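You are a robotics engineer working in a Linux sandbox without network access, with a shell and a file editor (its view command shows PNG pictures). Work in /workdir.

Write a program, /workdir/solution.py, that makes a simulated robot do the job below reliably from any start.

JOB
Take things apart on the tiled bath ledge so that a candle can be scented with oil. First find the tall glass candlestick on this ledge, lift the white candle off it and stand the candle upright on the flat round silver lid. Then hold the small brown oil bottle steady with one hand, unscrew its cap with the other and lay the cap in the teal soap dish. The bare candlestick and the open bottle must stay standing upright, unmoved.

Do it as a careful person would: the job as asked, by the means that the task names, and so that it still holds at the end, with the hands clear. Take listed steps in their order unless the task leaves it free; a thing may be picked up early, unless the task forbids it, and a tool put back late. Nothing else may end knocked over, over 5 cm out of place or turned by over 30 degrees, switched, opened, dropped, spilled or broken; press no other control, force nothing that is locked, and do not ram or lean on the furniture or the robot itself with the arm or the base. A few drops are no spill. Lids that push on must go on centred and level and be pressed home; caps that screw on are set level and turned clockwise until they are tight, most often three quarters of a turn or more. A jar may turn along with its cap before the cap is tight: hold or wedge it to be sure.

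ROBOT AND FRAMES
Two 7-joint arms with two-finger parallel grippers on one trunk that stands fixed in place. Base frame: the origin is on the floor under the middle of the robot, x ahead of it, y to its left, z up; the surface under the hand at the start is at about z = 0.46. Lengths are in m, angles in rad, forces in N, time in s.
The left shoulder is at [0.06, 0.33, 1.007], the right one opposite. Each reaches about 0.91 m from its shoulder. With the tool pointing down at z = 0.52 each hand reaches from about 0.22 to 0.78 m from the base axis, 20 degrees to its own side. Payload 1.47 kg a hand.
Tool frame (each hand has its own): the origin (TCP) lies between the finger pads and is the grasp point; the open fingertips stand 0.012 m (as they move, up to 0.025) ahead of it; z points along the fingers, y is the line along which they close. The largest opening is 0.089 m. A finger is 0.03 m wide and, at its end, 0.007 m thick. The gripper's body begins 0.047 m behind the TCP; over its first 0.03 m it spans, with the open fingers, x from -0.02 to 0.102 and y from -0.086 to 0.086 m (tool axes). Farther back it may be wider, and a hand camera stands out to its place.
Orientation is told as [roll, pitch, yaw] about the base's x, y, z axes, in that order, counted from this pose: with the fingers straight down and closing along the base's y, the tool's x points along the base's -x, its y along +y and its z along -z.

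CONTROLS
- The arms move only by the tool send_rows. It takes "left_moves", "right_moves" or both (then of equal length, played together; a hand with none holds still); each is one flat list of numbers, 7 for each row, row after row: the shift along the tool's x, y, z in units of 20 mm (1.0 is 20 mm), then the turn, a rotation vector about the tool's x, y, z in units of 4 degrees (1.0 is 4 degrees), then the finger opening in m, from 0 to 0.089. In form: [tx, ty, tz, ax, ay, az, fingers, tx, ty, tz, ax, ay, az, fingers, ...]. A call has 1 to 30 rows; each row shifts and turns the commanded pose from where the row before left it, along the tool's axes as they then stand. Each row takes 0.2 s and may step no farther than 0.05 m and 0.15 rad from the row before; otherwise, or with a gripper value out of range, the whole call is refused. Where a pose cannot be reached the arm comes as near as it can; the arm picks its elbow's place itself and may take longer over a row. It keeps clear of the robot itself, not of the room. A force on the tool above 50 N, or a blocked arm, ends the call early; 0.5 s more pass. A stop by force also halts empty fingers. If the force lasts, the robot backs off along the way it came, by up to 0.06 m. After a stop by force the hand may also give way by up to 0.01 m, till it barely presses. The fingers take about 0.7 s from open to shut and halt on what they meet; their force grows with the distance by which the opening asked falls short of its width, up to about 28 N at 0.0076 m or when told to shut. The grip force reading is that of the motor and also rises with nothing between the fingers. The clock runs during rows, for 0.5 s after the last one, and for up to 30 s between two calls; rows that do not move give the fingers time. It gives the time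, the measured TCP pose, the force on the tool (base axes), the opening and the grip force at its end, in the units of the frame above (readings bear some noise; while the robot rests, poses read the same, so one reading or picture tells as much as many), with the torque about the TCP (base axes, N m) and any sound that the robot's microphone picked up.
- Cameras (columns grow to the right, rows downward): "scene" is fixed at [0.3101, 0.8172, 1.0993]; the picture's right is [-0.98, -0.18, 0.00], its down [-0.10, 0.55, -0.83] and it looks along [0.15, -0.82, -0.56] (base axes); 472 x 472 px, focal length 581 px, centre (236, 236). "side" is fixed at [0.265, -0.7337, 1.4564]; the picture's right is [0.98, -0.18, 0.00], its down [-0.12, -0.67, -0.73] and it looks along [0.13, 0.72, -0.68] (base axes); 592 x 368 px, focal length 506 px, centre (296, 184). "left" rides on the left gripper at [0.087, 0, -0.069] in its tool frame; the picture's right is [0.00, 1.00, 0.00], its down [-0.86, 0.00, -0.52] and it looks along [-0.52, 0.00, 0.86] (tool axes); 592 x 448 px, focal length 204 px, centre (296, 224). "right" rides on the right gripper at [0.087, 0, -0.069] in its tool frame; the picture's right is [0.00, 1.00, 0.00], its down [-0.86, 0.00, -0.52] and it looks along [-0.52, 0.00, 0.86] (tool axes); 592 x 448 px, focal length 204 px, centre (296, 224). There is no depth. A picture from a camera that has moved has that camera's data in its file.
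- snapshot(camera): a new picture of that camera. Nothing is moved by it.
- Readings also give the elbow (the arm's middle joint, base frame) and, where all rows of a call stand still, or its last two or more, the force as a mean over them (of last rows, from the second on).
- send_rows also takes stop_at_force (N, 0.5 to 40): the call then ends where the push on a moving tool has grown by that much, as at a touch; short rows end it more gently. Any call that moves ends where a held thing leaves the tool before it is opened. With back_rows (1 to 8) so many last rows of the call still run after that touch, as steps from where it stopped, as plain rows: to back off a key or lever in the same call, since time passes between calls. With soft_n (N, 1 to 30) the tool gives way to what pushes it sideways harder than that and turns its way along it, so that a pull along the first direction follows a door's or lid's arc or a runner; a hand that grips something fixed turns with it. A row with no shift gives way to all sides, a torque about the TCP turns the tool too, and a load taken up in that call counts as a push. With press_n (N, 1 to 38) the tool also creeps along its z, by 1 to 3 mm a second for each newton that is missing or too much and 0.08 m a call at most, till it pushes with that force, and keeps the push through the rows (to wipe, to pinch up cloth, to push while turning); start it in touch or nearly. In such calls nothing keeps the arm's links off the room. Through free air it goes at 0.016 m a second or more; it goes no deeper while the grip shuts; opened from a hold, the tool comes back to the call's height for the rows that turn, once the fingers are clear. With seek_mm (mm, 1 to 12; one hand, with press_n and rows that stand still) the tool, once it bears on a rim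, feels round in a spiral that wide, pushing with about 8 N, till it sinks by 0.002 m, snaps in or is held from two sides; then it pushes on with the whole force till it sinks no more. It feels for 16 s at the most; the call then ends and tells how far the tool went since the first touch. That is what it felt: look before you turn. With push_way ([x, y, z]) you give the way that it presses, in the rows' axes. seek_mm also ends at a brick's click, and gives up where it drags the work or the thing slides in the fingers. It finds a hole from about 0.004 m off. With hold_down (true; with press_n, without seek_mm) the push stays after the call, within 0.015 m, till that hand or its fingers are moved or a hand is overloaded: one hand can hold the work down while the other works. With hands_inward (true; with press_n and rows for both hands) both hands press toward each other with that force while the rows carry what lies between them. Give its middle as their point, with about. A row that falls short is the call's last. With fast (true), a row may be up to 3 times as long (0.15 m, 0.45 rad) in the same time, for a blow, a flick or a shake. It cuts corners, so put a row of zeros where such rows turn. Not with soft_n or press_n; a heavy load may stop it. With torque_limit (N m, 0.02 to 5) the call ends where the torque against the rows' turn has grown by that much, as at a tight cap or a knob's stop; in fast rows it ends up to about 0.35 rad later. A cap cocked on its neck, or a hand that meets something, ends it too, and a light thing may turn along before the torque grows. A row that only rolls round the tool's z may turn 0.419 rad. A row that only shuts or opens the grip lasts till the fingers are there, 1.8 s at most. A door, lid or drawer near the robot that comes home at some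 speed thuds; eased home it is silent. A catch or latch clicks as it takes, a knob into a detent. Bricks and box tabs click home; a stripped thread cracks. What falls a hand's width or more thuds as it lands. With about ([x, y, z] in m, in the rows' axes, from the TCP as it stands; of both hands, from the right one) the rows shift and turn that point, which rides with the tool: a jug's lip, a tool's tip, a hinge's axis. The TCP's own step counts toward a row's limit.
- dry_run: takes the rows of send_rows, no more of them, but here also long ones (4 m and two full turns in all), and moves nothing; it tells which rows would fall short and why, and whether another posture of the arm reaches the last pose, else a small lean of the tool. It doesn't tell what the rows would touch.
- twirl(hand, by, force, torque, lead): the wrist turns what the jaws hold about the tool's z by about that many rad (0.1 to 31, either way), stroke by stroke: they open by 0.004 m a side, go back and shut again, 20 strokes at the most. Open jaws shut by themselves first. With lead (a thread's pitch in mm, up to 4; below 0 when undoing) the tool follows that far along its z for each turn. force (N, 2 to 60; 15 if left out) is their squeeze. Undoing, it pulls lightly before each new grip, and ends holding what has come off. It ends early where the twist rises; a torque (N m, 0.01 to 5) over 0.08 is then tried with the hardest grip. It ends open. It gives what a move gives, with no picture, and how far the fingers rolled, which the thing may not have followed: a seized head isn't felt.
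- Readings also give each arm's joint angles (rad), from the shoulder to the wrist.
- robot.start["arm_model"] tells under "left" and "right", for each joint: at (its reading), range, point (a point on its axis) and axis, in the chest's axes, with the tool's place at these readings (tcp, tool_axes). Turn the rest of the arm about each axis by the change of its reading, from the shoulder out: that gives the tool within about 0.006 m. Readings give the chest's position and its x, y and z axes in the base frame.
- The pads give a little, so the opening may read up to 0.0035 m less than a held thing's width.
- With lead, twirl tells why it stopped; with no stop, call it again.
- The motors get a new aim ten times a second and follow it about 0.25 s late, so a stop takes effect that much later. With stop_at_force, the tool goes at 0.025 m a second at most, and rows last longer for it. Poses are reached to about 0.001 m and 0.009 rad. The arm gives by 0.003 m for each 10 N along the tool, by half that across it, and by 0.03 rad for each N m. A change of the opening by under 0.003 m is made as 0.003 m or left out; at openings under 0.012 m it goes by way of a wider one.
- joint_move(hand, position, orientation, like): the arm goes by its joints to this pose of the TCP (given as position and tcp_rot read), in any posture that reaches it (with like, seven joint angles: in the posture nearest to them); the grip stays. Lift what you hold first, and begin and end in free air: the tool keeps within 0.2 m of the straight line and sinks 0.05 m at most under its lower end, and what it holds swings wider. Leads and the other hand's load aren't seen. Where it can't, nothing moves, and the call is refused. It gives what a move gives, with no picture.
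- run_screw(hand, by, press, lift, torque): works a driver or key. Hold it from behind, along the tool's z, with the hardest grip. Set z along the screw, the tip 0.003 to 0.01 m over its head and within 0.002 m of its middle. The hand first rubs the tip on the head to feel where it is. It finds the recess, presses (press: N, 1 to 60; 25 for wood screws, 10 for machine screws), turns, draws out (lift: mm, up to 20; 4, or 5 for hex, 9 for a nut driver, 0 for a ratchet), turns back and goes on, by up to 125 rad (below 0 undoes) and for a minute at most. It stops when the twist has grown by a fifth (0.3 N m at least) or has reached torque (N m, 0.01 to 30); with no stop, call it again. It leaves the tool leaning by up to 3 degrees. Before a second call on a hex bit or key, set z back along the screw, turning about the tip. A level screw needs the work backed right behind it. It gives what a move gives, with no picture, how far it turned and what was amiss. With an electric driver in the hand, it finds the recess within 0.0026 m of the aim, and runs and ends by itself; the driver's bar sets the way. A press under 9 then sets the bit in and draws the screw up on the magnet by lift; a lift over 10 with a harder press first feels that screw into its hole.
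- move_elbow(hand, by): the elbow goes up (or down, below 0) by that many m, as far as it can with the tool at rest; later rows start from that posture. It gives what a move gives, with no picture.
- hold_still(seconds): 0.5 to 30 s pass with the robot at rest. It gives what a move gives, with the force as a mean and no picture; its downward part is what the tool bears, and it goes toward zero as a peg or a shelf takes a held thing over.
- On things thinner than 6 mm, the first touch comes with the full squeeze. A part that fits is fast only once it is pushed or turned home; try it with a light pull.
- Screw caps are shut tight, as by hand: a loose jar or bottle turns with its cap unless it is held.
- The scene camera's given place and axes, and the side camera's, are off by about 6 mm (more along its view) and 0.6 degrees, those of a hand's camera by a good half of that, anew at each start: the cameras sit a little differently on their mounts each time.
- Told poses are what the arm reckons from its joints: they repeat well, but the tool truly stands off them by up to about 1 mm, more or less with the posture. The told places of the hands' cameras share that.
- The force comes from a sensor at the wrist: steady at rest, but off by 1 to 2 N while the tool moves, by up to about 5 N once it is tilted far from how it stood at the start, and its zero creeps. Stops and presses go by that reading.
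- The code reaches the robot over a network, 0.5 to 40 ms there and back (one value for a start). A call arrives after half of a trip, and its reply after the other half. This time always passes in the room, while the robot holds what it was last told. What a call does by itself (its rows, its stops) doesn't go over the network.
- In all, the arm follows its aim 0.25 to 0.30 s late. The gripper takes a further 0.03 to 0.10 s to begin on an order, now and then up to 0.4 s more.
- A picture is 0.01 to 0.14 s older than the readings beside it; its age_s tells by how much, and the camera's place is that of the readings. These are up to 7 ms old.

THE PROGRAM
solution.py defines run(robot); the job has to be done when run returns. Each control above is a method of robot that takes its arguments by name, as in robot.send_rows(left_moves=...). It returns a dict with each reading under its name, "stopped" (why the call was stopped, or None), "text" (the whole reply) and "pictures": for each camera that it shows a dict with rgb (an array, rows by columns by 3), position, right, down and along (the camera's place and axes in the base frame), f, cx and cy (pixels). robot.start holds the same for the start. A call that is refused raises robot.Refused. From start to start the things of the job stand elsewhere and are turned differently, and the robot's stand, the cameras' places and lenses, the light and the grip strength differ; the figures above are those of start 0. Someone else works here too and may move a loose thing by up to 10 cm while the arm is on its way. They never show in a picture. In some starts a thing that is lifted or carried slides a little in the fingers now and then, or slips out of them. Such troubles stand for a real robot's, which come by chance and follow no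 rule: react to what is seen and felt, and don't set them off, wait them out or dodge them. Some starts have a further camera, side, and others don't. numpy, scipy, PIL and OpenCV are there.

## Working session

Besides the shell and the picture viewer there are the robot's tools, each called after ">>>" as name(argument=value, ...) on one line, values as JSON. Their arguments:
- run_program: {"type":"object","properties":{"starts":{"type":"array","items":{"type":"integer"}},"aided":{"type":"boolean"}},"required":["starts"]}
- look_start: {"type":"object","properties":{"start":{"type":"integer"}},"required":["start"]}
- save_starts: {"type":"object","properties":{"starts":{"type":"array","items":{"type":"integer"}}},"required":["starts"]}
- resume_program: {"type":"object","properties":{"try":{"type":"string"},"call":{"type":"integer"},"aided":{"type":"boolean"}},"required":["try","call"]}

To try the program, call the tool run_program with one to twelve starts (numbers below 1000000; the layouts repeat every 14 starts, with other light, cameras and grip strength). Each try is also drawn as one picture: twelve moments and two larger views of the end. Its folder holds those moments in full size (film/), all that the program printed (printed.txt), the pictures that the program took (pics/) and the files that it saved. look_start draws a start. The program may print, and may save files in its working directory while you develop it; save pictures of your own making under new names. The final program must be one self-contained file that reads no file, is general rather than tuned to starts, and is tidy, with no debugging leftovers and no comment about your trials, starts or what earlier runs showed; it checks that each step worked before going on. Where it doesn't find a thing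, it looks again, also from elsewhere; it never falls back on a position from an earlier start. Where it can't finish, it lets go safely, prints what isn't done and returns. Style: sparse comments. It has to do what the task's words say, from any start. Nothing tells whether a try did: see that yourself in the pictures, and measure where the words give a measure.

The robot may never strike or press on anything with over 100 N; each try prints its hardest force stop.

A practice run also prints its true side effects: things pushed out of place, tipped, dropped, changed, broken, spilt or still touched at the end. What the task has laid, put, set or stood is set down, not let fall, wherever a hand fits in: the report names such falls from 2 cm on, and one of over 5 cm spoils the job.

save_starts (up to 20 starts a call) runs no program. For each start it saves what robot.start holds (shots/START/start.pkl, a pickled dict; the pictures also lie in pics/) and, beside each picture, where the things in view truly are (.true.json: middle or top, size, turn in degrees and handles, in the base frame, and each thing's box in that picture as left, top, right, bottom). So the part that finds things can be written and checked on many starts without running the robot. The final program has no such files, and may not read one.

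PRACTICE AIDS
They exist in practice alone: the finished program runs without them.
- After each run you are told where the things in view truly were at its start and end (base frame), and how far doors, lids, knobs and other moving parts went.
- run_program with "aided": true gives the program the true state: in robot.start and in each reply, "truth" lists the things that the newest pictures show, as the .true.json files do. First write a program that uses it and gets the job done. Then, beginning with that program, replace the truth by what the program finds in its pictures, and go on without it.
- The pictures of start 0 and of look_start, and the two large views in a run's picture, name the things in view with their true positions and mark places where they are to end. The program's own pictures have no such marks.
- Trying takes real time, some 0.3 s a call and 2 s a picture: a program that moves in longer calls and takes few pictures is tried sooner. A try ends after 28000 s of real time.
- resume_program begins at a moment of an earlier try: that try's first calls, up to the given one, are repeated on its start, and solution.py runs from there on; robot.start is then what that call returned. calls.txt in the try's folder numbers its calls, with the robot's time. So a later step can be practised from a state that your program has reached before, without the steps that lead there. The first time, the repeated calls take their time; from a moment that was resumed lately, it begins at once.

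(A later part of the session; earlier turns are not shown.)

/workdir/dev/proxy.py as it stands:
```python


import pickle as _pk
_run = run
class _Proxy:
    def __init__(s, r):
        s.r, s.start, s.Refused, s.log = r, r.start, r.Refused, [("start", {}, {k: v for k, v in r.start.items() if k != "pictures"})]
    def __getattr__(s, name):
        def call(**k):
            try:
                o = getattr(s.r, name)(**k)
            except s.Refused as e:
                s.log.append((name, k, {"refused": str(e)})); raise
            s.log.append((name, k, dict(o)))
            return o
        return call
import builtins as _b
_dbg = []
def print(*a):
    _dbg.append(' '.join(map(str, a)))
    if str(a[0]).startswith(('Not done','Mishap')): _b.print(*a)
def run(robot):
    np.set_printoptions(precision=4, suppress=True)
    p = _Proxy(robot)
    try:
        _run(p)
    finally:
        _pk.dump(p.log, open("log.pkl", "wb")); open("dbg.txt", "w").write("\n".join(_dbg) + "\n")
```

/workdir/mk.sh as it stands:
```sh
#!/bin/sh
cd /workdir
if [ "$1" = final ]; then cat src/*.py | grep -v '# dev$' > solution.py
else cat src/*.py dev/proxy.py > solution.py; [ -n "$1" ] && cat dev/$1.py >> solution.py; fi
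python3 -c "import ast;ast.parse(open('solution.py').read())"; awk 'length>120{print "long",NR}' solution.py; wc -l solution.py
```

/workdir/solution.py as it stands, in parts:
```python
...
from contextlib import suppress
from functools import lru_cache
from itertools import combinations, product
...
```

```bash
cd /workdir && ./mk.sh final && grep -n "print\|open(\|# \|truth\|pickle" solution.py && sed -n '/^def best/,/^def candle_grasp/p;/^def plan_bottle/,/^def plan_dish/p;/    def stand_by/,/    def free_bottle/p;/    def put_aside/,$p' solution.py && python3 -c "import solution" && cp solution.py final_v1.py
```

```text
1077 solution.py
95:# ---------------------------------------------------------------- seeing
402:# ---------------------------------------------------------------- moving
522:# ---------------------------------------------------------------- planning
708:# ---------------------------------------------------------------- the job
782:    # ------------------------------------------------------------ handling
837:    # ------------------------------------------------------------ the candle
896:    # ------------------------------------------------------------ the bottle and its cap
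1014:    # ------------------------------------------------------------ the steps
1076:            print(f"Not done: {'; '.join(what for _, what in steps[done:])} ({mishap}).")
def best(options, feasible, what):
    """The best rated of (merit, bias, choice) options that is feasible."""
    for merit, _, choice in sorted(options, key=lambda o: -o[0] - o[1]):
        if merit > 0 and feasible(choice):
            return choice
    raise Trouble(f"found no clear way to {what}")


def candle_grasp(top, azimuth, dip):
def plan_bottle(room, left, right):
    """The right hand's azimuth, and the left hand's dip and the azimuths between which it turns the cap."""
    dips, options = (90, 100, 110), []
    turning = {(azimuth, dip): room.merit(left, [p, p.back(0.05)], CAP_OPENING, ("bottle",))
               for azimuth, dip in product(range(-70, 131, 5), dips) for p in [cap_grasp(room.bottle, azimuth, dip)]}
    for azimuth in range(-10, 61, 5):
        p = bottle_grasp(room.bottle, azimuth)
        way_in = [p] + [p.back(0.06).moved(h * UP) for h in np.arange(0, 0.2, 0.03)]
        holding = room.merit(right, way_in, BOTTLE_OPENING, ("bottle",))
        for dip, stroke, middle in product(dips, (60, 40, 30), range(-40, 51, 5)):
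            turns = range(middle - stroke // 2, middle + stroke // 2 + 1, 5)
            between = min(gap_between_hands(turn, dip) for turn in turns)
            merits = [holding, min(turning.get((azimuth + turn, dip), -1) for turn in turns), 4 * (between - 0.005)]
            bias = (0.1 * np.minimum(merits, 0.04).sum() + 0.0002 * stroke - 0.0003 * (dip - 90)
                    - 0.0002 * abs(azimuth - 25) - 0.00002 * abs(middle))
            options.append((min(*merits, 0.03), bias, (azimuth, dip, azimuth + turns[0], azimuth + turns[-1])))

    @lru_cache
    def can_hold(azimuth):
        p = bottle_grasp(room.bottle, azimuth)
        return right.can_follow(RIGHT_READY, p.back(0.06).lifted(0.76), p.back(0.06), p)

    @lru_cache(maxsize=None)
    def can_turn(dip, first, last):
        p = cap_grasp(room.bottle, first, dip)
        return left.can_follow(p.back(0.1), p, cap_grasp(room.bottle, last, dip))

    return best(options, lambda choice: can_hold(choice[0]) and can_turn(*choice[1:]), "the bottle")


def plan_dish(room, left, right, held_dip):
    def stand_by(self):
        """Takes the left hand to its rest and, if it is empty, into the posture with the most room for its wrist."""
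        left = self.left
        left.glide(left.pose.lifted(ABOVE_ALL - 0.02))
        left.glide(left.pose._replace(position=LEFT_REST.position))
        if not self.load:
            left.swing(LEFT_REST, LEFT_POSTURE)

    def withdraw(self):
        left = self.left
        if left.shut and not self.load:
            left.release()
        if STICK_TOP < left.position[2] < VANITY_TOP and apart(left.position, self.room.stick) < 0.1:
            left.glide(left.pose.back(STANDOFF), stride=0.015)
        left.glide(left.pose.lifted(ABOVE_ALL - 0.02), stride=0.02)
        self.stand_by()

    def free_bottle(self):
    def put_aside(self):
        """Sets down what is in the fingers on free tiles at the near side of the lid."""
        left, room = self.left, self.room
        grasp, height = (candle_grasp, CANDLE_H) if self.load.name == "candle" else (cap_grasp, CAP_H)
        spots = [at_height(room.lid, LEDGE) + r * heading(a) for r in (0.10, 0.13) for a in range(90, 251, 20)]
        poses = [grasp(spot + UP * height, azimuth, self.load.dip) for spot in spots
                 if room.gap(spot[None]) > CANDLE_R + 0.01 for azimuth in range(-90, 91, 15)]
        p = plan_from_above(room, left, poses, left.opening, "a free spot")
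        self.carry(p.lifted(ABOVE_ALL), p.moved(HOVER * UP))
        self.set_down(p)

    def let_go(self):
        """Empties both hands and takes them away."""
        with suppress(*self.mishaps):
            self.withdraw()
        with suppress(*self.mishaps):
            if self.right.position[2] < 0.9:
                self.retire_right()
        with suppress(*self.mishaps):
            if self.load:
                self.put_aside()
                self.withdraw()


def run(robot):
    job = Job(robot)
    steps = [(job.survey, "find the things"), (job.candle_step, "stand the candle on the lid"),
             (job.cap_step, "unscrew the cap and lay it in the dish"), (job.review, "make sure of the result")]
    for done, (step, _) in enumerate(steps):
        try:
            step()
        except job.mishaps as mishap:
            if done:
                job.let_go()
            print(f"Not done: {'; '.join(what for _, what in steps[done:])} ({mishap}).")
            return
```

```bash
cd /workdir && sed -i 's/from functools import lru_cache/from functools import cache/; s/@lru_cache(maxsize=None)/@cache/; s/@lru_cache/@cache/' src/*.py && ./mk.sh final && python3 -c "import solution" && grep -c "@cache" solution.py && cp solution.py final_v1.py && md5sum solution.py
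```

```text
1077 solution.py
4
c7613c7e46eff3cd56153d32c3ef3fad  solution.py
```

>>> run_program(starts=[51800,51801,51802,51803,51804,51805,51806,51807])

```text
start 51800: the program ran to its end; ended at 201 s after 142 calls; force stops 0; side effects: none; picture: runs/023_start51800/film.png
truly, at the start (base frame, m): pillar candle middle [0.533, -0.016, 0.666], turned 20.0 degrees; candle lid middle [0.658, 0.191, 0.466], turned -45.0 degrees; oil dropper bottle middle [0.509, 0.141, 0.5], turned -45.0 degrees; soap on dish top [0.431, 0.24, 0.47], turned -177.0 degrees; tall glass candlestick middle [0.533, -0.016, 0.548], turned 20.0 degrees; silk rose middle [0.689, 0.012, 0.559], turned -45.0 degrees; leaf sprig middle [0.741, 0.048, 0.57], turned -45.0 degrees; silk rose middle [0.763, -0.038, 0.553], turned -45.0 degrees; lid middle [0.509, 0.141, 0.534], turned -45.0 degrees; silk rose middle [0.777, 0.074, 0.56], turned -45.0 degrees; soap dish middle [0.431, 0.24, 0.472], turned -177.0 degrees; silk rose middle [0.81, 0.133, 0.551], turned -45.0 degrees; leaf sprig middle [0.84, 0.157, 0.563], turned -45.0 degrees; first table drawer middle [0.474, -0.45, 0.682], slid to 0.0 (shut 0.0, open 0.34)
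truly, at the end (base frame, m): pillar candle middle [0.658, 0.19, 0.503], turned -1.0 degrees; candle lid middle [0.658, 0.191, 0.466], turned -45.0 degrees; oil dropper bottle middle [0.509, 0.141, 0.5], turned -46.0 degrees; soap on dish top [0.431, 0.24, 0.47], turned -177.0 degrees; tall glass candlestick middle [0.533, -0.016, 0.548], turned 20.0 degrees; lid middle [0.693, -0.41, 0.848], turned -125.0 degrees; hand towel middle [0.906, -0.273, 0.986], its own corners [[0.968, -0.194, 0.828], [0.818, -0.327, 0.831], [0.848, -0.354, 0.829], [0.99, -0.212, 0.836]], 9% lying open; makeup brush middle [0.675, -0.513, 0.816], turned -41.0 degrees; lid middle [0.43, 0.241, 0.478], turned -80.0 degrees; soap dish middle [0.431, 0.24, 0.472], turned -177.0 degrees; leaf sprig middle [0.741, 0.048, 0.57], turned -45.0 degrees; leaf sprig middle [0.84, 0.157, 0.563], turned -45.0 degrees; jar candle middle [0.705, 0.476, 0.499], turned 119.0 degrees; silk rose middle [0.81, 0.133, 0.551], turned -45.0 degrees
truly, parts that move: first table drawer slides from 0 (shut) to 340 (open) mm: 0 at the start, 0 to 0 on the way, 0 at the end

start 51801: the program ran to its end; ended at 204 s after 142 calls; force stops 0; side effects: none; picture: runs/023_start51801/film.png
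truly, at the start (base frame, m): pillar candle middle [0.604, -0.116, 0.666], turned -149.0 degrees; candle lid middle [0.693, 0.156, 0.466], turned -45.0 degrees; oil dropper bottle middle [0.544, 0.106, 0.5], turned -45.0 degrees; soap on dish top [0.722, 0.362, 0.47], turned -100.0 degrees; tall glass candlestick middle [0.604, -0.116, 0.548], turned -149.0 degrees; silk rose middle [0.724, -0.023, 0.559], turned -45.0 degrees; lid middle [0.544, 0.106, 0.534], turned -45.0 degrees; leaf sprig middle [0.776, 0.013, 0.57], turned -45.0 degrees; silk rose middle [0.798, -0.073, 0.553], turned -45.0 degrees; silk rose middle [0.812, 0.039, 0.56], turned -45.0 degrees; lid middle [0.728, -0.445, 0.848], turned -125.0 degrees; clay mask jar middle [0.728, -0.445, 0.825], turned -125.0 degrees
truly, at the end (base frame, m): pillar candle middle [0.695, 0.155, 0.503], turned -108.0 degrees; candle lid middle [0.693, 0.156, 0.466], turned -45.0 degrees; oil dropper bottle middle [0.544, 0.105, 0.5], turned -46.0 degrees; soap on dish top [0.722, 0.362, 0.47], turned -100.0 degrees; tall glass candlestick middle [0.604, -0.116, 0.548], turned -149.0 degrees; lid middle [0.728, -0.445, 0.848], turned -125.0 degrees; clay mask jar middle [0.728, -0.445, 0.825], turned -125.0 degrees; hand towel middle [0.942, -0.308, 0.986], its own corners [[1.004, -0.229, 0.828], [0.854, -0.362, 0.831], [0.884, -0.389, 0.829], [1.025, -0.247, 0.836]], 9% lying open; lid middle [0.723, 0.359, 0.478], turned -96.0 degrees; soap dish middle [0.722, 0.362, 0.472], turned -100.0 degrees; leaf sprig middle [0.875, 0.122, 0.563], turned -45.0 degrees; silk rose middle [0.897, 0.159, 0.548], turned -45.0 degrees; silk rose middle [0.845, 0.098, 0.551], turned -45.0 degrees; first table drawer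 middle [0.51, -0.485, 0.682], slid to 0.0 (shut 0.0, open 0.34); leaf sprig middle [0.776, 0.013, 0.57], turned -45.0 degrees; silk rose middle [0.915, 0.128, 0.549], turned -45.0 degrees
truly, parts that move: first table drawer slides from 0 (shut) to 340 (open) mm: 0 at the start, 0 to 0 on the way, 0 at the end

start 51802: the program ran to its end; ended at 205 s after 142 calls; force stops 0; side effects: none; picture: runs/023_start51802/film.png
truly, at the start (base frame, m): pillar candle middle [0.648, -0.153, 0.666], turned 89.0 degrees; candle lid middle [0.693, 0.156, 0.466], turned -45.0 degrees; oil dropper bottle middle [0.544, 0.106, 0.5], turned -45.0 degrees; soap on dish top [0.571, 0.255, 0.47], turned -146.0 degrees; tall glass candlestick middle [0.648, -0.153, 0.548], turned 89.0 degrees; clay mask jar middle [0.728, -0.445, 0.825], turned -125.0 degrees; lid middle [0.728, -0.445, 0.848], turned -125.0 degrees; first table drawer middle [0.51, -0.485, 0.682], slid to 0.0 (shut 0.0, open 0.34); silk rose middle [0.724, -0.023, 0.559], turned -45.0 degrees; silk rose middle [0.798, -0.073, 0.553], turned -45.0 degrees; leaf sprig middle [0.776, 0.013, 0.57], turned -45.0 degrees; stylus middle [0.611, -0.582, 0.805], turned -37.0 degrees; makeup brush middle [0.711, -0.548, 0.816], turned -41.0 degrees; hand towel middle [0.942, -0.308, 0.986], its own corners [[1.004, -0.229, 0.828], [0.854, -0.362, 0.831], [0.884, -0.389, 0.829], [1.025, -0.247, 0.836]], 9% lying open; silk rose middle [0.812, 0.039, 0.56], turned -45.0 degrees; lid middle [0.544, 0.106, 0.534], turned -45.0 degrees
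truly, at the end (base frame, m): pillar candle middle [0.694, 0.156, 0.503], turned 149.0 degrees; candle lid middle [0.693, 0.156, 0.466], turned -45.0 degrees; oil dropper bottle middle [0.545, 0.105, 0.5], turned -47.0 degrees; soap on dish top [0.571, 0.255, 0.47], turned -146.0 degrees; tall glass candlestick middle [0.648, -0.153, 0.548], turned 89.0 degrees; lid middle [0.728, -0.445, 0.848], turned -125.0 degrees; clay mask jar middle [0.728, -0.445, 0.825], turned -125.0 degrees; hand towel middle [0.942, -0.308, 0.986], its own corners [[1.004, -0.229, 0.828], [0.854, -0.362, 0.831], [0.884, -0.389, 0.829], [1.025, -0.247, 0.836]], 9% lying open; lid middle [0.572, 0.252, 0.478], turned -81.0 degrees; soap dish middle [0.571, 0.255, 0.472], turned -146.0 degrees; jar candle middle [0.705, 0.388, 0.499], turned 21.0 degrees; leaf sprig middle [0.875, 0.122, 0.563], turned -45.0 degrees; leaf sprig middle [0.776, 0.013, 0.57], turned -45.0 degrees; silk rose middle [0.845, 0.098, 0.551], turned -45.0 degrees; makeup brush middle [0.711, -0.548, 0.816], turned -41.0 degrees; first table drawer middle [0.51, -0.485, 0.682], slid to 0.0 (shut 0.0, open 0.34)
truly, parts that move: first table drawer slides from 0 (shut) to 340 (open) mm: 0 at the start, 0 to 0 on the way, 0 at the end

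start 51803: the program ran to its end; ended at 203 s after 142 calls; force stops 0; side effects: none; picture: runs/023_start51803/film.png
truly, at the start (base frame, m): pillar candle middle [0.518, -0.034, 0.666], turned -146.0 degrees; candle lid middle [0.693, 0.156, 0.466], turned -45.0 degrees; oil dropper bottle middle [0.544, 0.106, 0.5], turned -45.0 degrees; soap on dish top [0.636, 0.292, 0.47], turned 153.0 degrees; tall glass candlestick middle [0.518, -0.034, 0.548], turned -146.0 degrees; lid middle [0.544, 0.106, 0.534], turned -45.0 degrees; silk rose middle [0.724, -0.023, 0.559], turned -45.0 degrees; leaf sprig middle [0.776, 0.013, 0.57], turned -45.0 degrees; silk rose middle [0.798, -0.073, 0.553], turned -45.0 degrees; silk rose middle [0.812, 0.039, 0.56], turned -45.0 degrees; first table drawer middle [0.51, -0.485, 0.682], slid to 0.0 (shut 0.0, open 0.34)
truly, at the end (base frame, m): pillar candle middle [0.693, 0.154, 0.503], turned -172.0 degrees; candle lid middle [0.693, 0.156, 0.466], turned -45.0 degrees; oil dropper bottle middle [0.544, 0.106, 0.5], turned -45.0 degrees; soap on dish top [0.636, 0.292, 0.47], turned 153.0 degrees; tall glass candlestick middle [0.518, -0.034, 0.548], turned -146.0 degrees; lid middle [0.728, -0.445, 0.848], turned -125.0 degrees; clay mask jar middle [0.728, -0.445, 0.825], turned -125.0 degrees; hand towel middle [0.942, -0.308, 0.986], its own corners [[1.004, -0.229, 0.828], [0.854, -0.362, 0.831], [0.884, -0.389, 0.829], [1.025, -0.247, 0.836]], 9% lying open; lid middle [0.636, 0.29, 0.478], turned -105.0 degrees; soap dish middle [0.636, 0.292, 0.472], turned 153.0 degrees; leaf sprig middle [0.875, 0.122, 0.563], turned -45.0 degrees; silk rose middle [0.845, 0.098, 0.551], turned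 -45.0 degrees; leaf sprig middle [0.776, 0.013, 0.57], turned -45.0 degrees; silk rose middle [0.897, 0.159, 0.548], turned -45.0 degrees; first table drawer middle [0.51, -0.485, 0.682], slid to 0.0 (shut 0.0, open 0.34); silk rose middle [0.812, 0.039, 0.56], turned -45.0 degrees
truly, parts that move: first table drawer slides from 0 (shut) to 340 (open) mm: 0 at the start, 0 to 0 on the way, 0 at the end

start 51804: the program ran to its end; ended at 200 s after 142 calls; force stops 0; side effects: none; picture: runs/023_start51804/film.png
truly, at the start (base frame, m): pillar candle middle [0.661, -0.155, 0.666], turned -175.0 degrees; candle lid middle [0.693, 0.156, 0.466], turned -45.0 degrees; oil dropper bottle middle [0.544, 0.106, 0.5], turned -45.0 degrees; soap on dish top [0.527, 0.236, 0.47], turned 131.0 degrees; tall glass candlestick middle [0.661, -0.155, 0.548], turned -175.0 degrees; lid middle [0.728, -0.445, 0.848], turned -125.0 degrees; clay mask jar middle [0.728, -0.445, 0.825], turned -125.0 degrees; lid middle [0.544, 0.106, 0.534], turned -45.0 degrees; silk rose middle [0.724, -0.023, 0.559], turned -45.0 degrees; soap dish middle [0.527, 0.236, 0.472], turned 131.0 degrees; leaf sprig middle [0.776, 0.013, 0.57], turned -45.0 degrees; silk rose middle [0.798, -0.073, 0.553], turned -45.0 degrees; first table drawer middle [0.51, -0.485, 0.682], slid to 0.0 (shut 0.0, open 0.34); silk rose middle [0.812, 0.039, 0.56], turned -45.0 degrees
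truly, at the end (base frame, m): pillar candle middle [0.692, 0.156, 0.503], turned -156.0 degrees; candle lid middle [0.693, 0.156, 0.466], turned -45.0 degrees; oil dropper bottle middle [0.544, 0.106, 0.5], turned -45.0 degrees; soap on dish top [0.527, 0.236, 0.47], turned 131.0 degrees; tall glass candlestick middle [0.661, -0.155, 0.548], turned -175.0 degrees; lid middle [0.728, -0.445, 0.848], turned -125.0 degrees; clay mask jar middle [0.728, -0.445, 0.825], turned -125.0 degrees; hand towel middle [0.942, -0.308, 0.986], its own corners [[1.004, -0.229, 0.828], [0.854, -0.362, 0.831], [0.884, -0.389, 0.829], [1.025, -0.247, 0.836]], 9% lying open; lid middle [0.525, 0.235, 0.478], turned -110.0 degrees; soap dish middle [0.527, 0.236, 0.472], turned 131.0 degrees; leaf sprig middle [0.875, 0.122, 0.563], turned -45.0 degrees; stylus middle [0.611, -0.582, 0.805], turned -37.0 degrees; leaf sprig middle [0.776, 0.013, 0.57], turned -45.0 degrees; first table drawer middle [0.51, -0.485, 0.682], slid to 0.0 (shut 0.0, open 0.34); silk rose middle [0.845, 0.098, 0.551], turned -45.0 degrees; silk rose middle [0.812, 0.039, 0.56], turned -45.0 degrees
truly, parts that move: first table drawer slides from 0 (shut) to 340 (open) mm: 0 at the start, 0 to 0 on the way, 0 at the end

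start 51805: the program ran to its end; ended at 247 s after 196 calls; force stops 0; side effects: none; picture: runs/023_start51805/film.png
truly, at the start (base frame, m): pillar candle middle [0.619, 0.048, 0.666], turned -173.0 degrees; candle lid middle [0.693, 0.156, 0.466], turned -45.0 degrees; oil dropper bottle middle [0.544, 0.106, 0.5], turned -45.0 degrees; soap on dish top [0.473, 0.222, 0.47], turned -133.0 degrees; tall glass candlestick middle [0.619, 0.048, 0.548], turned -173.0 degrees; silk rose middle [0.724, -0.023, 0.559], turned -45.0 degrees; clay mask jar middle [0.728, -0.445, 0.825], turned -125.0 degrees; silk rose middle [0.798, -0.073, 0.553], turned -45.0 degrees; leaf sprig middle [0.776, 0.013, 0.57], turned -45.0 degrees; silk rose middle [0.812, 0.039, 0.56], turned -45.0 degrees; first table drawer middle [0.51, -0.485, 0.682], slid to 0.0 (shut 0.0, open 0.34); hand towel middle [0.942, -0.308, 0.986], its own corners [[1.004, -0.229, 0.828], [0.854, -0.362, 0.831], [0.884, -0.389, 0.829], [1.025, -0.247, 0.836]], 9% lying open; lid middle [0.544, 0.106, 0.534], turned -45.0 degrees; soap dish middle [0.473, 0.222, 0.472], turned -133.0 degrees; stylus middle [0.611, -0.582, 0.805], turned -37.0 degrees; silk rose middle [0.845, 0.098, 0.551], turned -45.0 degrees
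truly, at the end (base frame, m): pillar candle middle [0.692, 0.154, 0.503], turned 161.0 degrees; candle lid middle [0.693, 0.156, 0.466], turned -45.0 degrees; oil dropper bottle middle [0.547, 0.106, 0.5], turned -42.0 degrees; soap on dish top [0.471, 0.221, 0.47], turned -132.0 degrees; tall glass candlestick middle [0.619, 0.048, 0.548], turned -173.0 degrees; lid middle [0.728, -0.445, 0.848], turned -125.0 degrees; clay mask jar middle [0.728, -0.445, 0.825], turned -125.0 degrees; hand towel middle [0.942, -0.308, 0.986], its own corners [[1.004, -0.229, 0.828], [0.854, -0.362, 0.831], [0.884, -0.389, 0.829], [1.025, -0.247, 0.836]], 9% lying open; lid middle [0.473, 0.22, 0.478], turned -111.0 degrees; soap dish middle [0.471, 0.221, 0.472], turned -132.0 degrees; makeup brush middle [0.711, -0.548, 0.816], turned -41.0 degrees; first table drawer middle [0.51, -0.485, 0.682], slid to 0.0 (shut 0.0, open 0.34); leaf sprig middle [0.776, 0.013, 0.57], turned -45.0 degrees; leaf sprig middle [0.875, 0.122, 0.563], turned -45.0 degrees; silk rose middle [0.845, 0.098, 0.551], turned -45.0 degrees
truly, parts that move: first table drawer slides from 0 (shut) to 340 (open) mm: 0 at the start, 0 to 0 on the way, 0 at the end

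start 51806: the program ran to its end; ended at 205 s after 142 calls; force stops 0; side effects: none; picture: runs/023_start51806/film.png
truly, at the start (base frame, m): pillar candle middle [0.69, -0.198, 0.666], turned 74.0 degrees; candle lid middle [0.728, 0.12, 0.466], turned -45.0 degrees; oil dropper bottle middle [0.58, 0.071, 0.5], turned -45.0 degrees; soap on dish top [0.728, 0.373, 0.47], turned -1.0 degrees; tall glass candlestick middle [0.69, -0.198, 0.548], turned 74.0 degrees; lid middle [0.58, 0.071, 0.534], turned -45.0 degrees; lid middle [0.764, -0.481, 0.848], turned -125.0 degrees; silk rose middle [0.76, -0.059, 0.559], turned -45.0 degrees; clay mask jar middle [0.764, -0.481, 0.825], turned -125.0 degrees; first table drawer middle [0.545, -0.521, 0.682], slid to 0.0 (shut 0.0, open 0.34); leaf sprig middle [0.811, -0.023, 0.57], turned -45.0 degrees
truly, at the end (base frame, m): pillar candle middle [0.729, 0.118, 0.503], turned 98.0 degrees; candle lid middle [0.728, 0.12, 0.466], turned -45.0 degrees; oil dropper bottle middle [0.58, 0.07, 0.5], turned -46.0 degrees; soap on dish top [0.726, 0.373, 0.47], turned -1.0 degrees; tall glass candlestick middle [0.69, -0.198, 0.548], turned 74.0 degrees; lid middle [0.764, -0.481, 0.848], turned -125.0 degrees; clay mask jar middle [0.764, -0.481, 0.825], turned -125.0 degrees; lid middle [0.729, 0.376, 0.477], turned -112.0 degrees; soap dish middle [0.726, 0.373, 0.472], turned -1.0 degrees; hand towel middle [0.977, -0.344, 0.986], its own corners [[1.039, -0.265, 0.828], [0.889, -0.397, 0.831], [0.919, -0.425, 0.829], [1.06, -0.283, 0.836]], 9% lying open; leaf sprig middle [0.911, 0.086, 0.563], turned -45.0 degrees; silk rose middle [0.932, 0.123, 0.548], turned -45.0 degrees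; silk rose middle [0.88, 0.062, 0.551], turned -45.0 degrees; jar candle middle [0.897, 0.257, 0.499], turned -44.0 degrees
truly, parts that move: first table drawer slides from 0 (shut) to 340 (open) mm: 0 at the start, 0 to 0 on the way, 0 at the end

start 51807: the program ran to its end; ended at 210 s after 142 calls; force stops 0; side effects: none; picture: runs/023_start51807/film.png
truly, at the start (base frame, m): pillar candle middle [0.597, -0.068, 0.666], turned -56.0 degrees; candle lid middle [0.693, 0.156, 0.466], turned -45.0 degrees; oil dropper bottle middle [0.544, 0.106, 0.5], turned -45.0 degrees; soap on dish top [0.694, 0.419, 0.47], turned 138.0 degrees; tall glass candlestick middle [0.597, -0.068, 0.548], turned -56.0 degrees; lid middle [0.728, -0.445, 0.848], turned -125.0 degrees; clay mask jar middle [0.728, -0.445, 0.825], turned -125.0 degrees; silk rose middle [0.724, -0.023, 0.559], turned -45.0 degrees; leaf sprig middle [0.776, 0.013, 0.57], turned -45.0 degrees; silk rose middle [0.798, -0.073, 0.553], turned -45.0 degrees; first table drawer middle [0.51, -0.485, 0.682], slid to 0.0 (shut 0.0, open 0.34); hand towel middle [0.942, -0.308, 0.986], its own corners [[1.004, -0.229, 0.828], [0.854, -0.362, 0.831], [0.884, -0.389, 0.829], [1.025, -0.247, 0.836]], 9% lying open; silk rose middle [0.812, 0.039, 0.56], turned -45.0 degrees; lid middle [0.544, 0.106, 0.534], turned -45.0 degrees
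truly, at the end (base frame, m): pillar candle middle [0.694, 0.155, 0.503], turned -43.0 degrees; candle lid middle [0.693, 0.156, 0.466], turned -45.0 degrees; oil dropper bottle middle [0.544, 0.107, 0.5], turned -45.0 degrees; soap on dish top [0.694, 0.419, 0.47], turned 138.0 degrees; tall glass candlestick middle [0.597, -0.068, 0.548], turned -56.0 degrees; lid middle [0.728, -0.445, 0.848], turned -125.0 degrees; clay mask jar middle [0.728, -0.445, 0.825], turned -125.0 degrees; hand towel middle [0.942, -0.308, 0.986], its own corners [[1.004, -0.229, 0.828], [0.854, -0.362, 0.831], [0.884, -0.389, 0.829], [1.025, -0.247, 0.836]], 9% lying open; lid middle [0.692, 0.42, 0.478], turned -105.0 degrees; soap dish middle [0.694, 0.419, 0.472], turned 138.0 degrees; leaf sprig middle [0.875, 0.122, 0.563], turned -45.0 degrees; stylus middle [0.611, -0.582, 0.805], turned -37.0 degrees; makeup brush middle [0.711, -0.548, 0.816], turned -41.0 degrees; silk rose middle [0.897, 0.159, 0.548], turned -45.0 degrees; first table drawer middle [0.51, -0.485, 0.682], slid to 0.0 (shut 0.0, open 0.34); silk rose middle [0.845, 0.098, 0.551], turned -45.0 degrees
truly, parts that move: first table drawer slides from 0 (shut) to 340 (open) mm: 0 at the start, 0 to 0 on the way, 0 at the end
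```

```bash
cd /workdir && md5sum solution.py final_v1.py && wc -c runs/023*/printed.txt
```

```text
c7613c7e46eff3cd56153d32c3ef3fad  solution.py
c7613c7e46eff3cd56153d32c3ef3fad  final_v1.py
0 runs/023_start51800/printed.txt
0 runs/023_start51801/printed.txt
0 runs/023_start51802/printed.txt
0 runs/023_start51803/printed.txt
0 runs/023_start51804/printed.txt
0 runs/023_start51805/printed.txt
0 runs/023_start51806/printed.txt
0 runs/023_start51807/printed.txt
0 total
```

>>> run_program(starts=[51808,51809,51810,51811,51812,51813])

```text
start 51808: the program ran to its end; ended at 197 s after 142 calls; force stops 0; side effects: none; picture: runs/024_start51808/film.png
truly, at the start (base frame, m): pillar candle middle [0.702, -0.041, 0.666], turned -45.0 degrees; candle lid middle [0.693, 0.227, 0.466], turned -45.0 degrees; oil dropper bottle middle [0.544, 0.177, 0.5], turned -45.0 degrees; soap on dish top [0.53, 0.306, 0.47], turned 60.0 degrees; tall glass candlestick middle [0.702, -0.041, 0.548], turned -45.0 degrees; stylus middle [0.611, -0.511, 0.805], turned -37.0 degrees; tablet middle [0.499, -0.668, 0.805], turned -137.0 degrees; makeup brush middle [0.711, -0.477, 0.816], turned -41.0 degrees; charging stand middle [0.817, -0.703, 0.869], turned -135.0 degrees; lid middle [0.728, -0.374, 0.848], turned -125.0 degrees; clay mask jar middle [0.728, -0.374, 0.825], turned -125.0 degrees; first table drawer middle [0.51, -0.415, 0.682], slid to 0.0 (shut 0.0, open 0.34); hairbrush middle [0.924, -0.533, 0.82], turned -42.0 degrees; lid middle [0.544, 0.177, 0.534], turned -45.0 degrees; candle lighter middle [0.345, -0.83, 0.81], turned -45.0 degrees; soap dish middle [0.53, 0.306, 0.472], turned 60.0 degrees
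truly, at the end (base frame, m): pillar candle middle [0.694, 0.227, 0.503], turned -45.0 degrees; candle lid middle [0.693, 0.227, 0.466], turned -45.0 degrees; oil dropper bottle middle [0.544, 0.178, 0.5], turned -45.0 degrees; soap on dish top [0.53, 0.306, 0.47], turned 60.0 degrees; tall glass candlestick middle [0.702, -0.041, 0.548], turned -45.0 degrees; lid middle [0.728, -0.374, 0.848], turned -125.0 degrees; clay mask jar middle [0.728, -0.374, 0.825], turned -125.0 degrees; hand towel middle [0.942, -0.237, 0.986], its own corners [[1.004, -0.158, 0.828], [0.854, -0.291, 0.831], [0.884, -0.319, 0.829], [1.025, -0.177, 0.836]], 9% lying open; stylus middle [0.611, -0.511, 0.805], turned -37.0 degrees; makeup brush middle [0.711, -0.477, 0.816], turned -41.0 degrees; lid middle [0.529, 0.308, 0.478], turned -109.0 degrees; first table drawer middle [0.51, -0.415, 0.682], slid to 0.0 (shut 0.0, open 0.34); soap dish middle [0.53, 0.306, 0.472], turned 60.0 degrees; jar candle middle [0.756, 0.444, 0.499], turned -96.0 degrees; leaf sprig middle [0.875, 0.192, 0.563], turned -45.0 degrees; leaf sprig middle [0.776, 0.084, 0.57], turned -45.0 degrees
truly, parts that move: first table drawer slides from 0 (shut) to 340 (open) mm: 0 at the start, 0 to 0 on the way, 0 at the end

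start 51809: the program ran to its end; ended at 201 s after 145 calls; force stops 0; side effects: none; picture: runs/024_start51809/film.png
truly, at the start (base frame, m): pillar candle middle [0.737, -0.076, 0.666], turned -45.0 degrees; candle lid middle [0.728, 0.191, 0.466], turned -45.0 degrees; oil dropper bottle middle [0.58, 0.142, 0.5], turned -45.0 degrees; soap on dish top [0.505, 0.231, 0.47], turned -27.0 degrees; tall glass candlestick middle [0.737, -0.076, 0.548], turned -45.0 degrees; lid middle [0.764, -0.41, 0.848], turned -125.0 degrees; clay mask jar middle [0.764, -0.41, 0.825], turned -125.0 degrees; first table drawer middle [0.545, -0.45, 0.682], slid to 0.0 (shut 0.0, open 0.34); silk rose middle [0.76, 0.012, 0.559], turned -45.0 degrees; silk rose middle [0.833, -0.037, 0.553], turned -45.0 degrees; leaf sprig middle [0.811, 0.048, 0.57], turned -45.0 degrees; lid middle [0.58, 0.142, 0.534], turned -45.0 degrees; stylus middle [0.646, -0.546, 0.805], turned -37.0 degrees; hand towel middle [0.977, -0.273, 0.986], its own corners [[1.039, -0.194, 0.828], [0.889, -0.326, 0.831], [0.919, -0.354, 0.829], [1.06, -0.212, 0.836]], 9% lying open; makeup brush middle [0.746, -0.512, 0.816], turned -41.0 degrees; soap dish middle [0.505, 0.231, 0.472], turned -27.0 degrees
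truly, at the end (base frame, m): pillar candle middle [0.73, 0.191, 0.503], turned -24.0 degrees; candle lid middle [0.728, 0.191, 0.466], turned -45.0 degrees; oil dropper bottle middle [0.58, 0.14, 0.5], turned -46.0 degrees; soap on dish top [0.505, 0.231, 0.47], turned -27.0 degrees; tall glass candlestick middle [0.737, -0.076, 0.548], turned -45.0 degrees; lid middle [0.764, -0.41, 0.848], turned -125.0 degrees; clay mask jar middle [0.764, -0.41, 0.825], turned -125.0 degrees; hand towel middle [0.977, -0.273, 0.986], its own corners [[1.039, -0.194, 0.828], [0.889, -0.326, 0.831], [0.919, -0.354, 0.829], [1.06, -0.212, 0.836]], 9% lying open; lid middle [0.505, 0.229, 0.478], turned -74.0 degrees; jar candle middle [0.728, 0.403, 0.499], turned 4.0 degrees; first table drawer middle [0.545, -0.45, 0.682], slid to 0.0 (shut 0.0, open 0.34); soap dish middle [0.505, 0.231, 0.472], turned -27.0 degrees; makeup brush middle [0.746, -0.512, 0.816], turned -41.0 degrees; leaf sprig middle [0.811, 0.048, 0.57], turned -45.0 degrees; leaf sprig middle [0.91, 0.157, 0.563], turned -45.0 degrees; silk rose middle [0.88, 0.133, 0.551], turned -45.0 degrees
truly, parts that move: first table drawer slides from 0 (shut) to 340 (open) mm: 0 at the start, 0 to 0 on the way, 0 at the end

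start 51810: the program ran to its end; ended at 201 s after 142 calls; force stops 0; side effects: none; picture: runs/024_start51810/film.png
truly, at the start (base frame, m): pillar candle middle [0.515, -0.029, 0.666], turned -70.0 degrees; candle lid middle [0.658, 0.191, 0.466], turned -45.0 degrees; oil dropper bottle middle [0.509, 0.142, 0.5], turned -45.0 degrees; soap on dish top [0.662, 0.355, 0.47], turned -48.0 degrees; tall glass candlestick middle [0.515, -0.029, 0.548], turned -70.0 degrees; lid middle [0.509, 0.142, 0.534], turned -45.0 degrees; silk rose middle [0.689, 0.012, 0.559], turned -45.0 degrees; leaf sprig middle [0.741, 0.048, 0.57], turned -45.0 degrees; silk rose middle [0.763, -0.037, 0.553], turned -45.0 degrees; lid middle [0.693, -0.41, 0.848], turned -125.0 degrees; clay mask jar middle [0.693, -0.41, 0.825], turned -125.0 degrees; first table drawer middle [0.474, -0.45, 0.682], slid to 0.0 (shut 0.0, open 0.34); silk rose middle [0.777, 0.075, 0.56], turned -45.0 degrees
truly, at the end (base frame, m): pillar candle middle [0.657, 0.193, 0.503], turned -87.0 degrees; candle lid middle [0.658, 0.191, 0.466], turned -45.0 degrees; oil dropper bottle middle [0.509, 0.141, 0.5], turned -45.0 degrees; soap on dish top [0.662, 0.355, 0.47], turned -48.0 degrees; tall glass candlestick middle [0.515, -0.029, 0.548], turned -70.0 degrees; lid middle [0.693, -0.41, 0.848], turned -125.0 degrees; hand towel middle [0.907, -0.273, 0.986], its own corners [[0.969, -0.194, 0.828], [0.818, -0.326, 0.831], [0.848, -0.354, 0.829], [0.99, -0.212, 0.836]], 9% lying open; lid middle [0.662, 0.355, 0.478], turned -106.0 degrees; makeup brush middle [0.675, -0.512, 0.816], turned -41.0 degrees; soap dish middle [0.662, 0.355, 0.472], turned -48.0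 degrees; leaf sprig middle [0.84, 0.157, 0.563], turned -45.0 degrees; silk rose middle [0.81, 0.133, 0.551], turned -45.0 degrees; silk rose middle [0.861, 0.194, 0.548], turned -45.0 degrees; first table drawer middle [0.474, -0.45, 0.682], slid to 0.0 (shut 0.0, open 0.34); leaf sprig middle [0.741, 0.048, 0.57], turned -45.0 degrees; silk rose middle [0.777, 0.075, 0.56], turned -45.0 degrees
truly, parts that move: first table drawer slides from 0 (shut) to 340 (open) mm: 0 at the start, 0 to 0 on the way, 0 at the end

start 51811: the program ran to its end; ended at 205 s after 142 calls; force stops 0; side effects: none; picture: runs/024_start51811/film.png
truly, at the start (base frame, m): pillar candle middle [0.555, -0.054, 0.666], turned -65.0 degrees; candle lid middle [0.728, 0.12, 0.466], turned -45.0 degrees; oil dropper bottle middle [0.58, 0.071, 0.5], turned -45.0 degrees; soap on dish top [0.726, 0.372, 0.47], turned -46.0 degrees; tall glass candlestick middle [0.555, -0.054, 0.548], turned -65.0 degrees; lid middle [0.58, 0.071, 0.534], turned -45.0 degrees; silk rose middle [0.76, -0.059, 0.559], turned -45.0 degrees; leaf sprig middle [0.811, -0.022, 0.57], turned -45.0 degrees; first table drawer middle [0.545, -0.521, 0.682], slid to 0.0 (shut 0.0, open 0.34); silk rose middle [0.833, -0.108, 0.553], turned -45.0 degrees
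truly, at the end (base frame, m): pillar candle middle [0.728, 0.12, 0.503], turned -86.0 degrees; candle lid middle [0.728, 0.121, 0.466], turned -45.0 degrees; oil dropper bottle middle [0.58, 0.069, 0.5], turned -45.0 degrees; soap on dish top [0.726, 0.372, 0.47], turned -46.0 degrees; tall glass candlestick middle [0.555, -0.054, 0.548], turned -65.0 degrees; lid middle [0.764, -0.481, 0.848], turned -125.0 degrees; clay mask jar middle [0.764, -0.481, 0.825], turned -125.0 degrees; lid middle [0.726, 0.37, 0.478], turned -49.0 degrees; soap dish middle [0.726, 0.372, 0.472], turned -46.0 degrees; hand towel middle [0.977, -0.343, 0.986], its own corners [[1.039, -0.264, 0.828], [0.889, -0.397, 0.831], [0.919, -0.425, 0.829], [1.061, -0.283, 0.836]], 9% lying open; leaf sprig middle [0.91, 0.086, 0.563], turned -45.0 degrees; silk rose middle [0.932, 0.124, 0.548], turned -45.0 degrees; silk rose middle [0.88, 0.063, 0.551], turned -45.0 degrees; leaf sprig middle [0.811, -0.022, 0.57], turned -45.0 degrees
truly, parts that move: first table drawer slides from 0 (shut) to 340 (open) mm: 0 at the start, 0 to 0 on the way, 0 at the end

start 51812: the program ran to its end; ended at 205 s after 142 calls; force stops 0; side effects: none; picture: runs/024_start51812/film.png
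truly, at the start (base frame, m): pillar candle middle [0.702, -0.133, 0.666], turned 15.0 degrees; candle lid middle [0.764, 0.156, 0.466], turned -45.0 degrees; oil dropper bottle middle [0.615, 0.106, 0.5], turned -45.0 degrees; soap on dish top [0.6, 0.253, 0.47], turned -59.0 degrees; tall glass candlestick middle [0.702, -0.133, 0.548], turned 15.0 degrees; tablet middle [0.57, -0.739, 0.805], turned -137.0 degrees; stylus middle [0.682, -0.582, 0.805], turned -37.0 degrees; first table drawer middle [0.58, -0.485, 0.682], slid to 0.0 (shut 0.0, open 0.34); candle lighter middle [0.415, -0.9, 0.81], turned -45.0 degrees; makeup brush middle [0.782, -0.548, 0.816], turned -41.0 degrees; charging stand middle [0.888, -0.774, 0.869], turned -135.0 degrees; lid middle [0.799, -0.445, 0.848], turned -125.0 degrees; clay mask jar middle [0.799, -0.445, 0.825], turned -125.0 degrees; candle snuffer middle [0.363, -0.956, 0.824], turned -42.0 degrees; lid middle [0.615, 0.106, 0.534], turned -45.0 degrees
truly, at the end (base frame, m): pillar candle middle [0.762, 0.156, 0.503], turned 64.0 degrees; candle lid middle [0.764, 0.156, 0.466], turned -45.0 degrees; oil dropper bottle middle [0.615, 0.107, 0.5], turned -45.0 degrees; soap on dish top [0.6, 0.253, 0.47], turned -59.0 degrees; tall glass candlestick middle [0.702, -0.133, 0.548], turned 15.0 degrees; lid middle [0.799, -0.445, 0.848], turned -125.0 degrees; clay mask jar middle [0.799, -0.445, 0.825], turned -125.0 degrees; lid middle [0.599, 0.254, 0.478], turned -105.0 degrees; soap dish middle [0.6, 0.253, 0.472], turned -59.0 degrees; hand towel middle [1.013, -0.308, 0.986], its own corners [[1.075, -0.229, 0.828], [0.924, -0.361, 0.831], [0.954, -0.389, 0.829], [1.096, -0.247, 0.836]], 9% lying open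; first table drawer middle [0.58, -0.485, 0.682], slid to 0.0 (shut 0.0, open 0.34); leaf sprig middle [0.946, 0.122, 0.563], turned -45.0 degrees; stylus middle [0.682, -0.582, 0.805], turned -37.0 degrees; leaf sprig middle [0.847, 0.013, 0.57], turned -45.0 degrees; silk rose middle [0.916, 0.098, 0.551], turned -45.0 degrees; jar candle middle [0.883, 0.315, 0.499], turned -3.0 degrees
truly, parts that move: first table drawer slides from 0 (shut) to 340 (open) mm: 0 at the start, 0 to 0 on the way, 0 at the end

start 51813: the program ran to its end; ended at 200 s after 142 calls; force stops 0; side effects: none; picture: runs/024_start51813/film.png
truly, at the start (base frame, m): pillar candle middle [0.515, -0.008, 0.666], turned -30.0 degrees; candle lid middle [0.658, 0.191, 0.466], turned -45.0 degrees; oil dropper bottle middle [0.509, 0.141, 0.5], turned -45.0 degrees; soap on dish top [0.523, 0.269, 0.47], turned 166.0 degrees; tall glass candlestick middle [0.515, -0.008, 0.548], turned -30.0 degrees; silk rose middle [0.689, 0.012, 0.559], turned -45.0 degrees; leaf sprig middle [0.741, 0.048, 0.57], turned -45.0 degrees; silk rose middle [0.763, -0.038, 0.553], turned -45.0 degrees; lid middle [0.509, 0.141, 0.534], turned -45.0 degrees; lid middle [0.693, -0.41, 0.848], turned -125.0 degrees; clay mask jar middle [0.693, -0.41, 0.825], turned -125.0 degrees; silk rose middle [0.777, 0.074, 0.56], turned -45.0 degrees; soap dish middle [0.523, 0.269, 0.472], turned 166.0 degrees
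truly, at the end (base frame, m): pillar candle middle [0.66, 0.193, 0.503], turned -50.0 degrees; candle lid middle [0.658, 0.191, 0.466], turned -45.0 degrees; oil dropper bottle middle [0.509, 0.142, 0.5], turned -45.0 degrees; soap on dish top [0.523, 0.269, 0.47], turned 167.0 degrees; tall glass candlestick middle [0.515, -0.008, 0.548], turned -30.0 degrees; lid middle [0.693, -0.41, 0.848], turned -125.0 degrees; hand towel middle [0.906, -0.273, 0.986], its own corners [[0.968, -0.194, 0.828], [0.818, -0.327, 0.831], [0.848, -0.354, 0.829], [0.99, -0.212, 0.836]], 9% lying open; lid middle [0.522, 0.27, 0.478], turned -109.0 degrees; makeup brush middle [0.675, -0.513, 0.816], turned -41.0 degrees; soap dish middle [0.523, 0.269, 0.472], turned 167.0 degrees; leaf sprig middle [0.84, 0.157, 0.563], turned -45.0 degrees; leaf sprig middle [0.741, 0.048, 0.57], turned -45.0 degrees; silk rose middle [0.81, 0.133, 0.551], turned -45.0 degrees; silk rose middle [0.777, 0.074, 0.56], turned -45.0 degrees; silk rose middle [0.861, 0.194, 0.548], turned -45.0 degrees
truly, parts that move: first table drawer slides from 0 (shut) to 340 (open) mm: 0 at the start, 0 to 0 on the way, 0 at the end
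```

```bash
cd /workdir && md5sum solution.py final_v1.py && ls runs | tail -20 && ls runs/024_start51813
```

```text
c7613c7e46eff3cd56153d32c3ef3fad  solution.py
c7613c7e46eff3cd56153d32c3ef3fad  final_v1.py
020_start8405
020_start9809
021_start8405
021_start8413
021_start9809
022_start0
023_start51800
023_start51801
023_start51802
023_start51803
023_start51804
023_start51805
023_start51806
023_start51807
024_start51808
024_start51809
024_start51810
024_start51811
024_start51812
024_start51813
calls.txt
film
film.png
pics
printed.txt
solution.py
```

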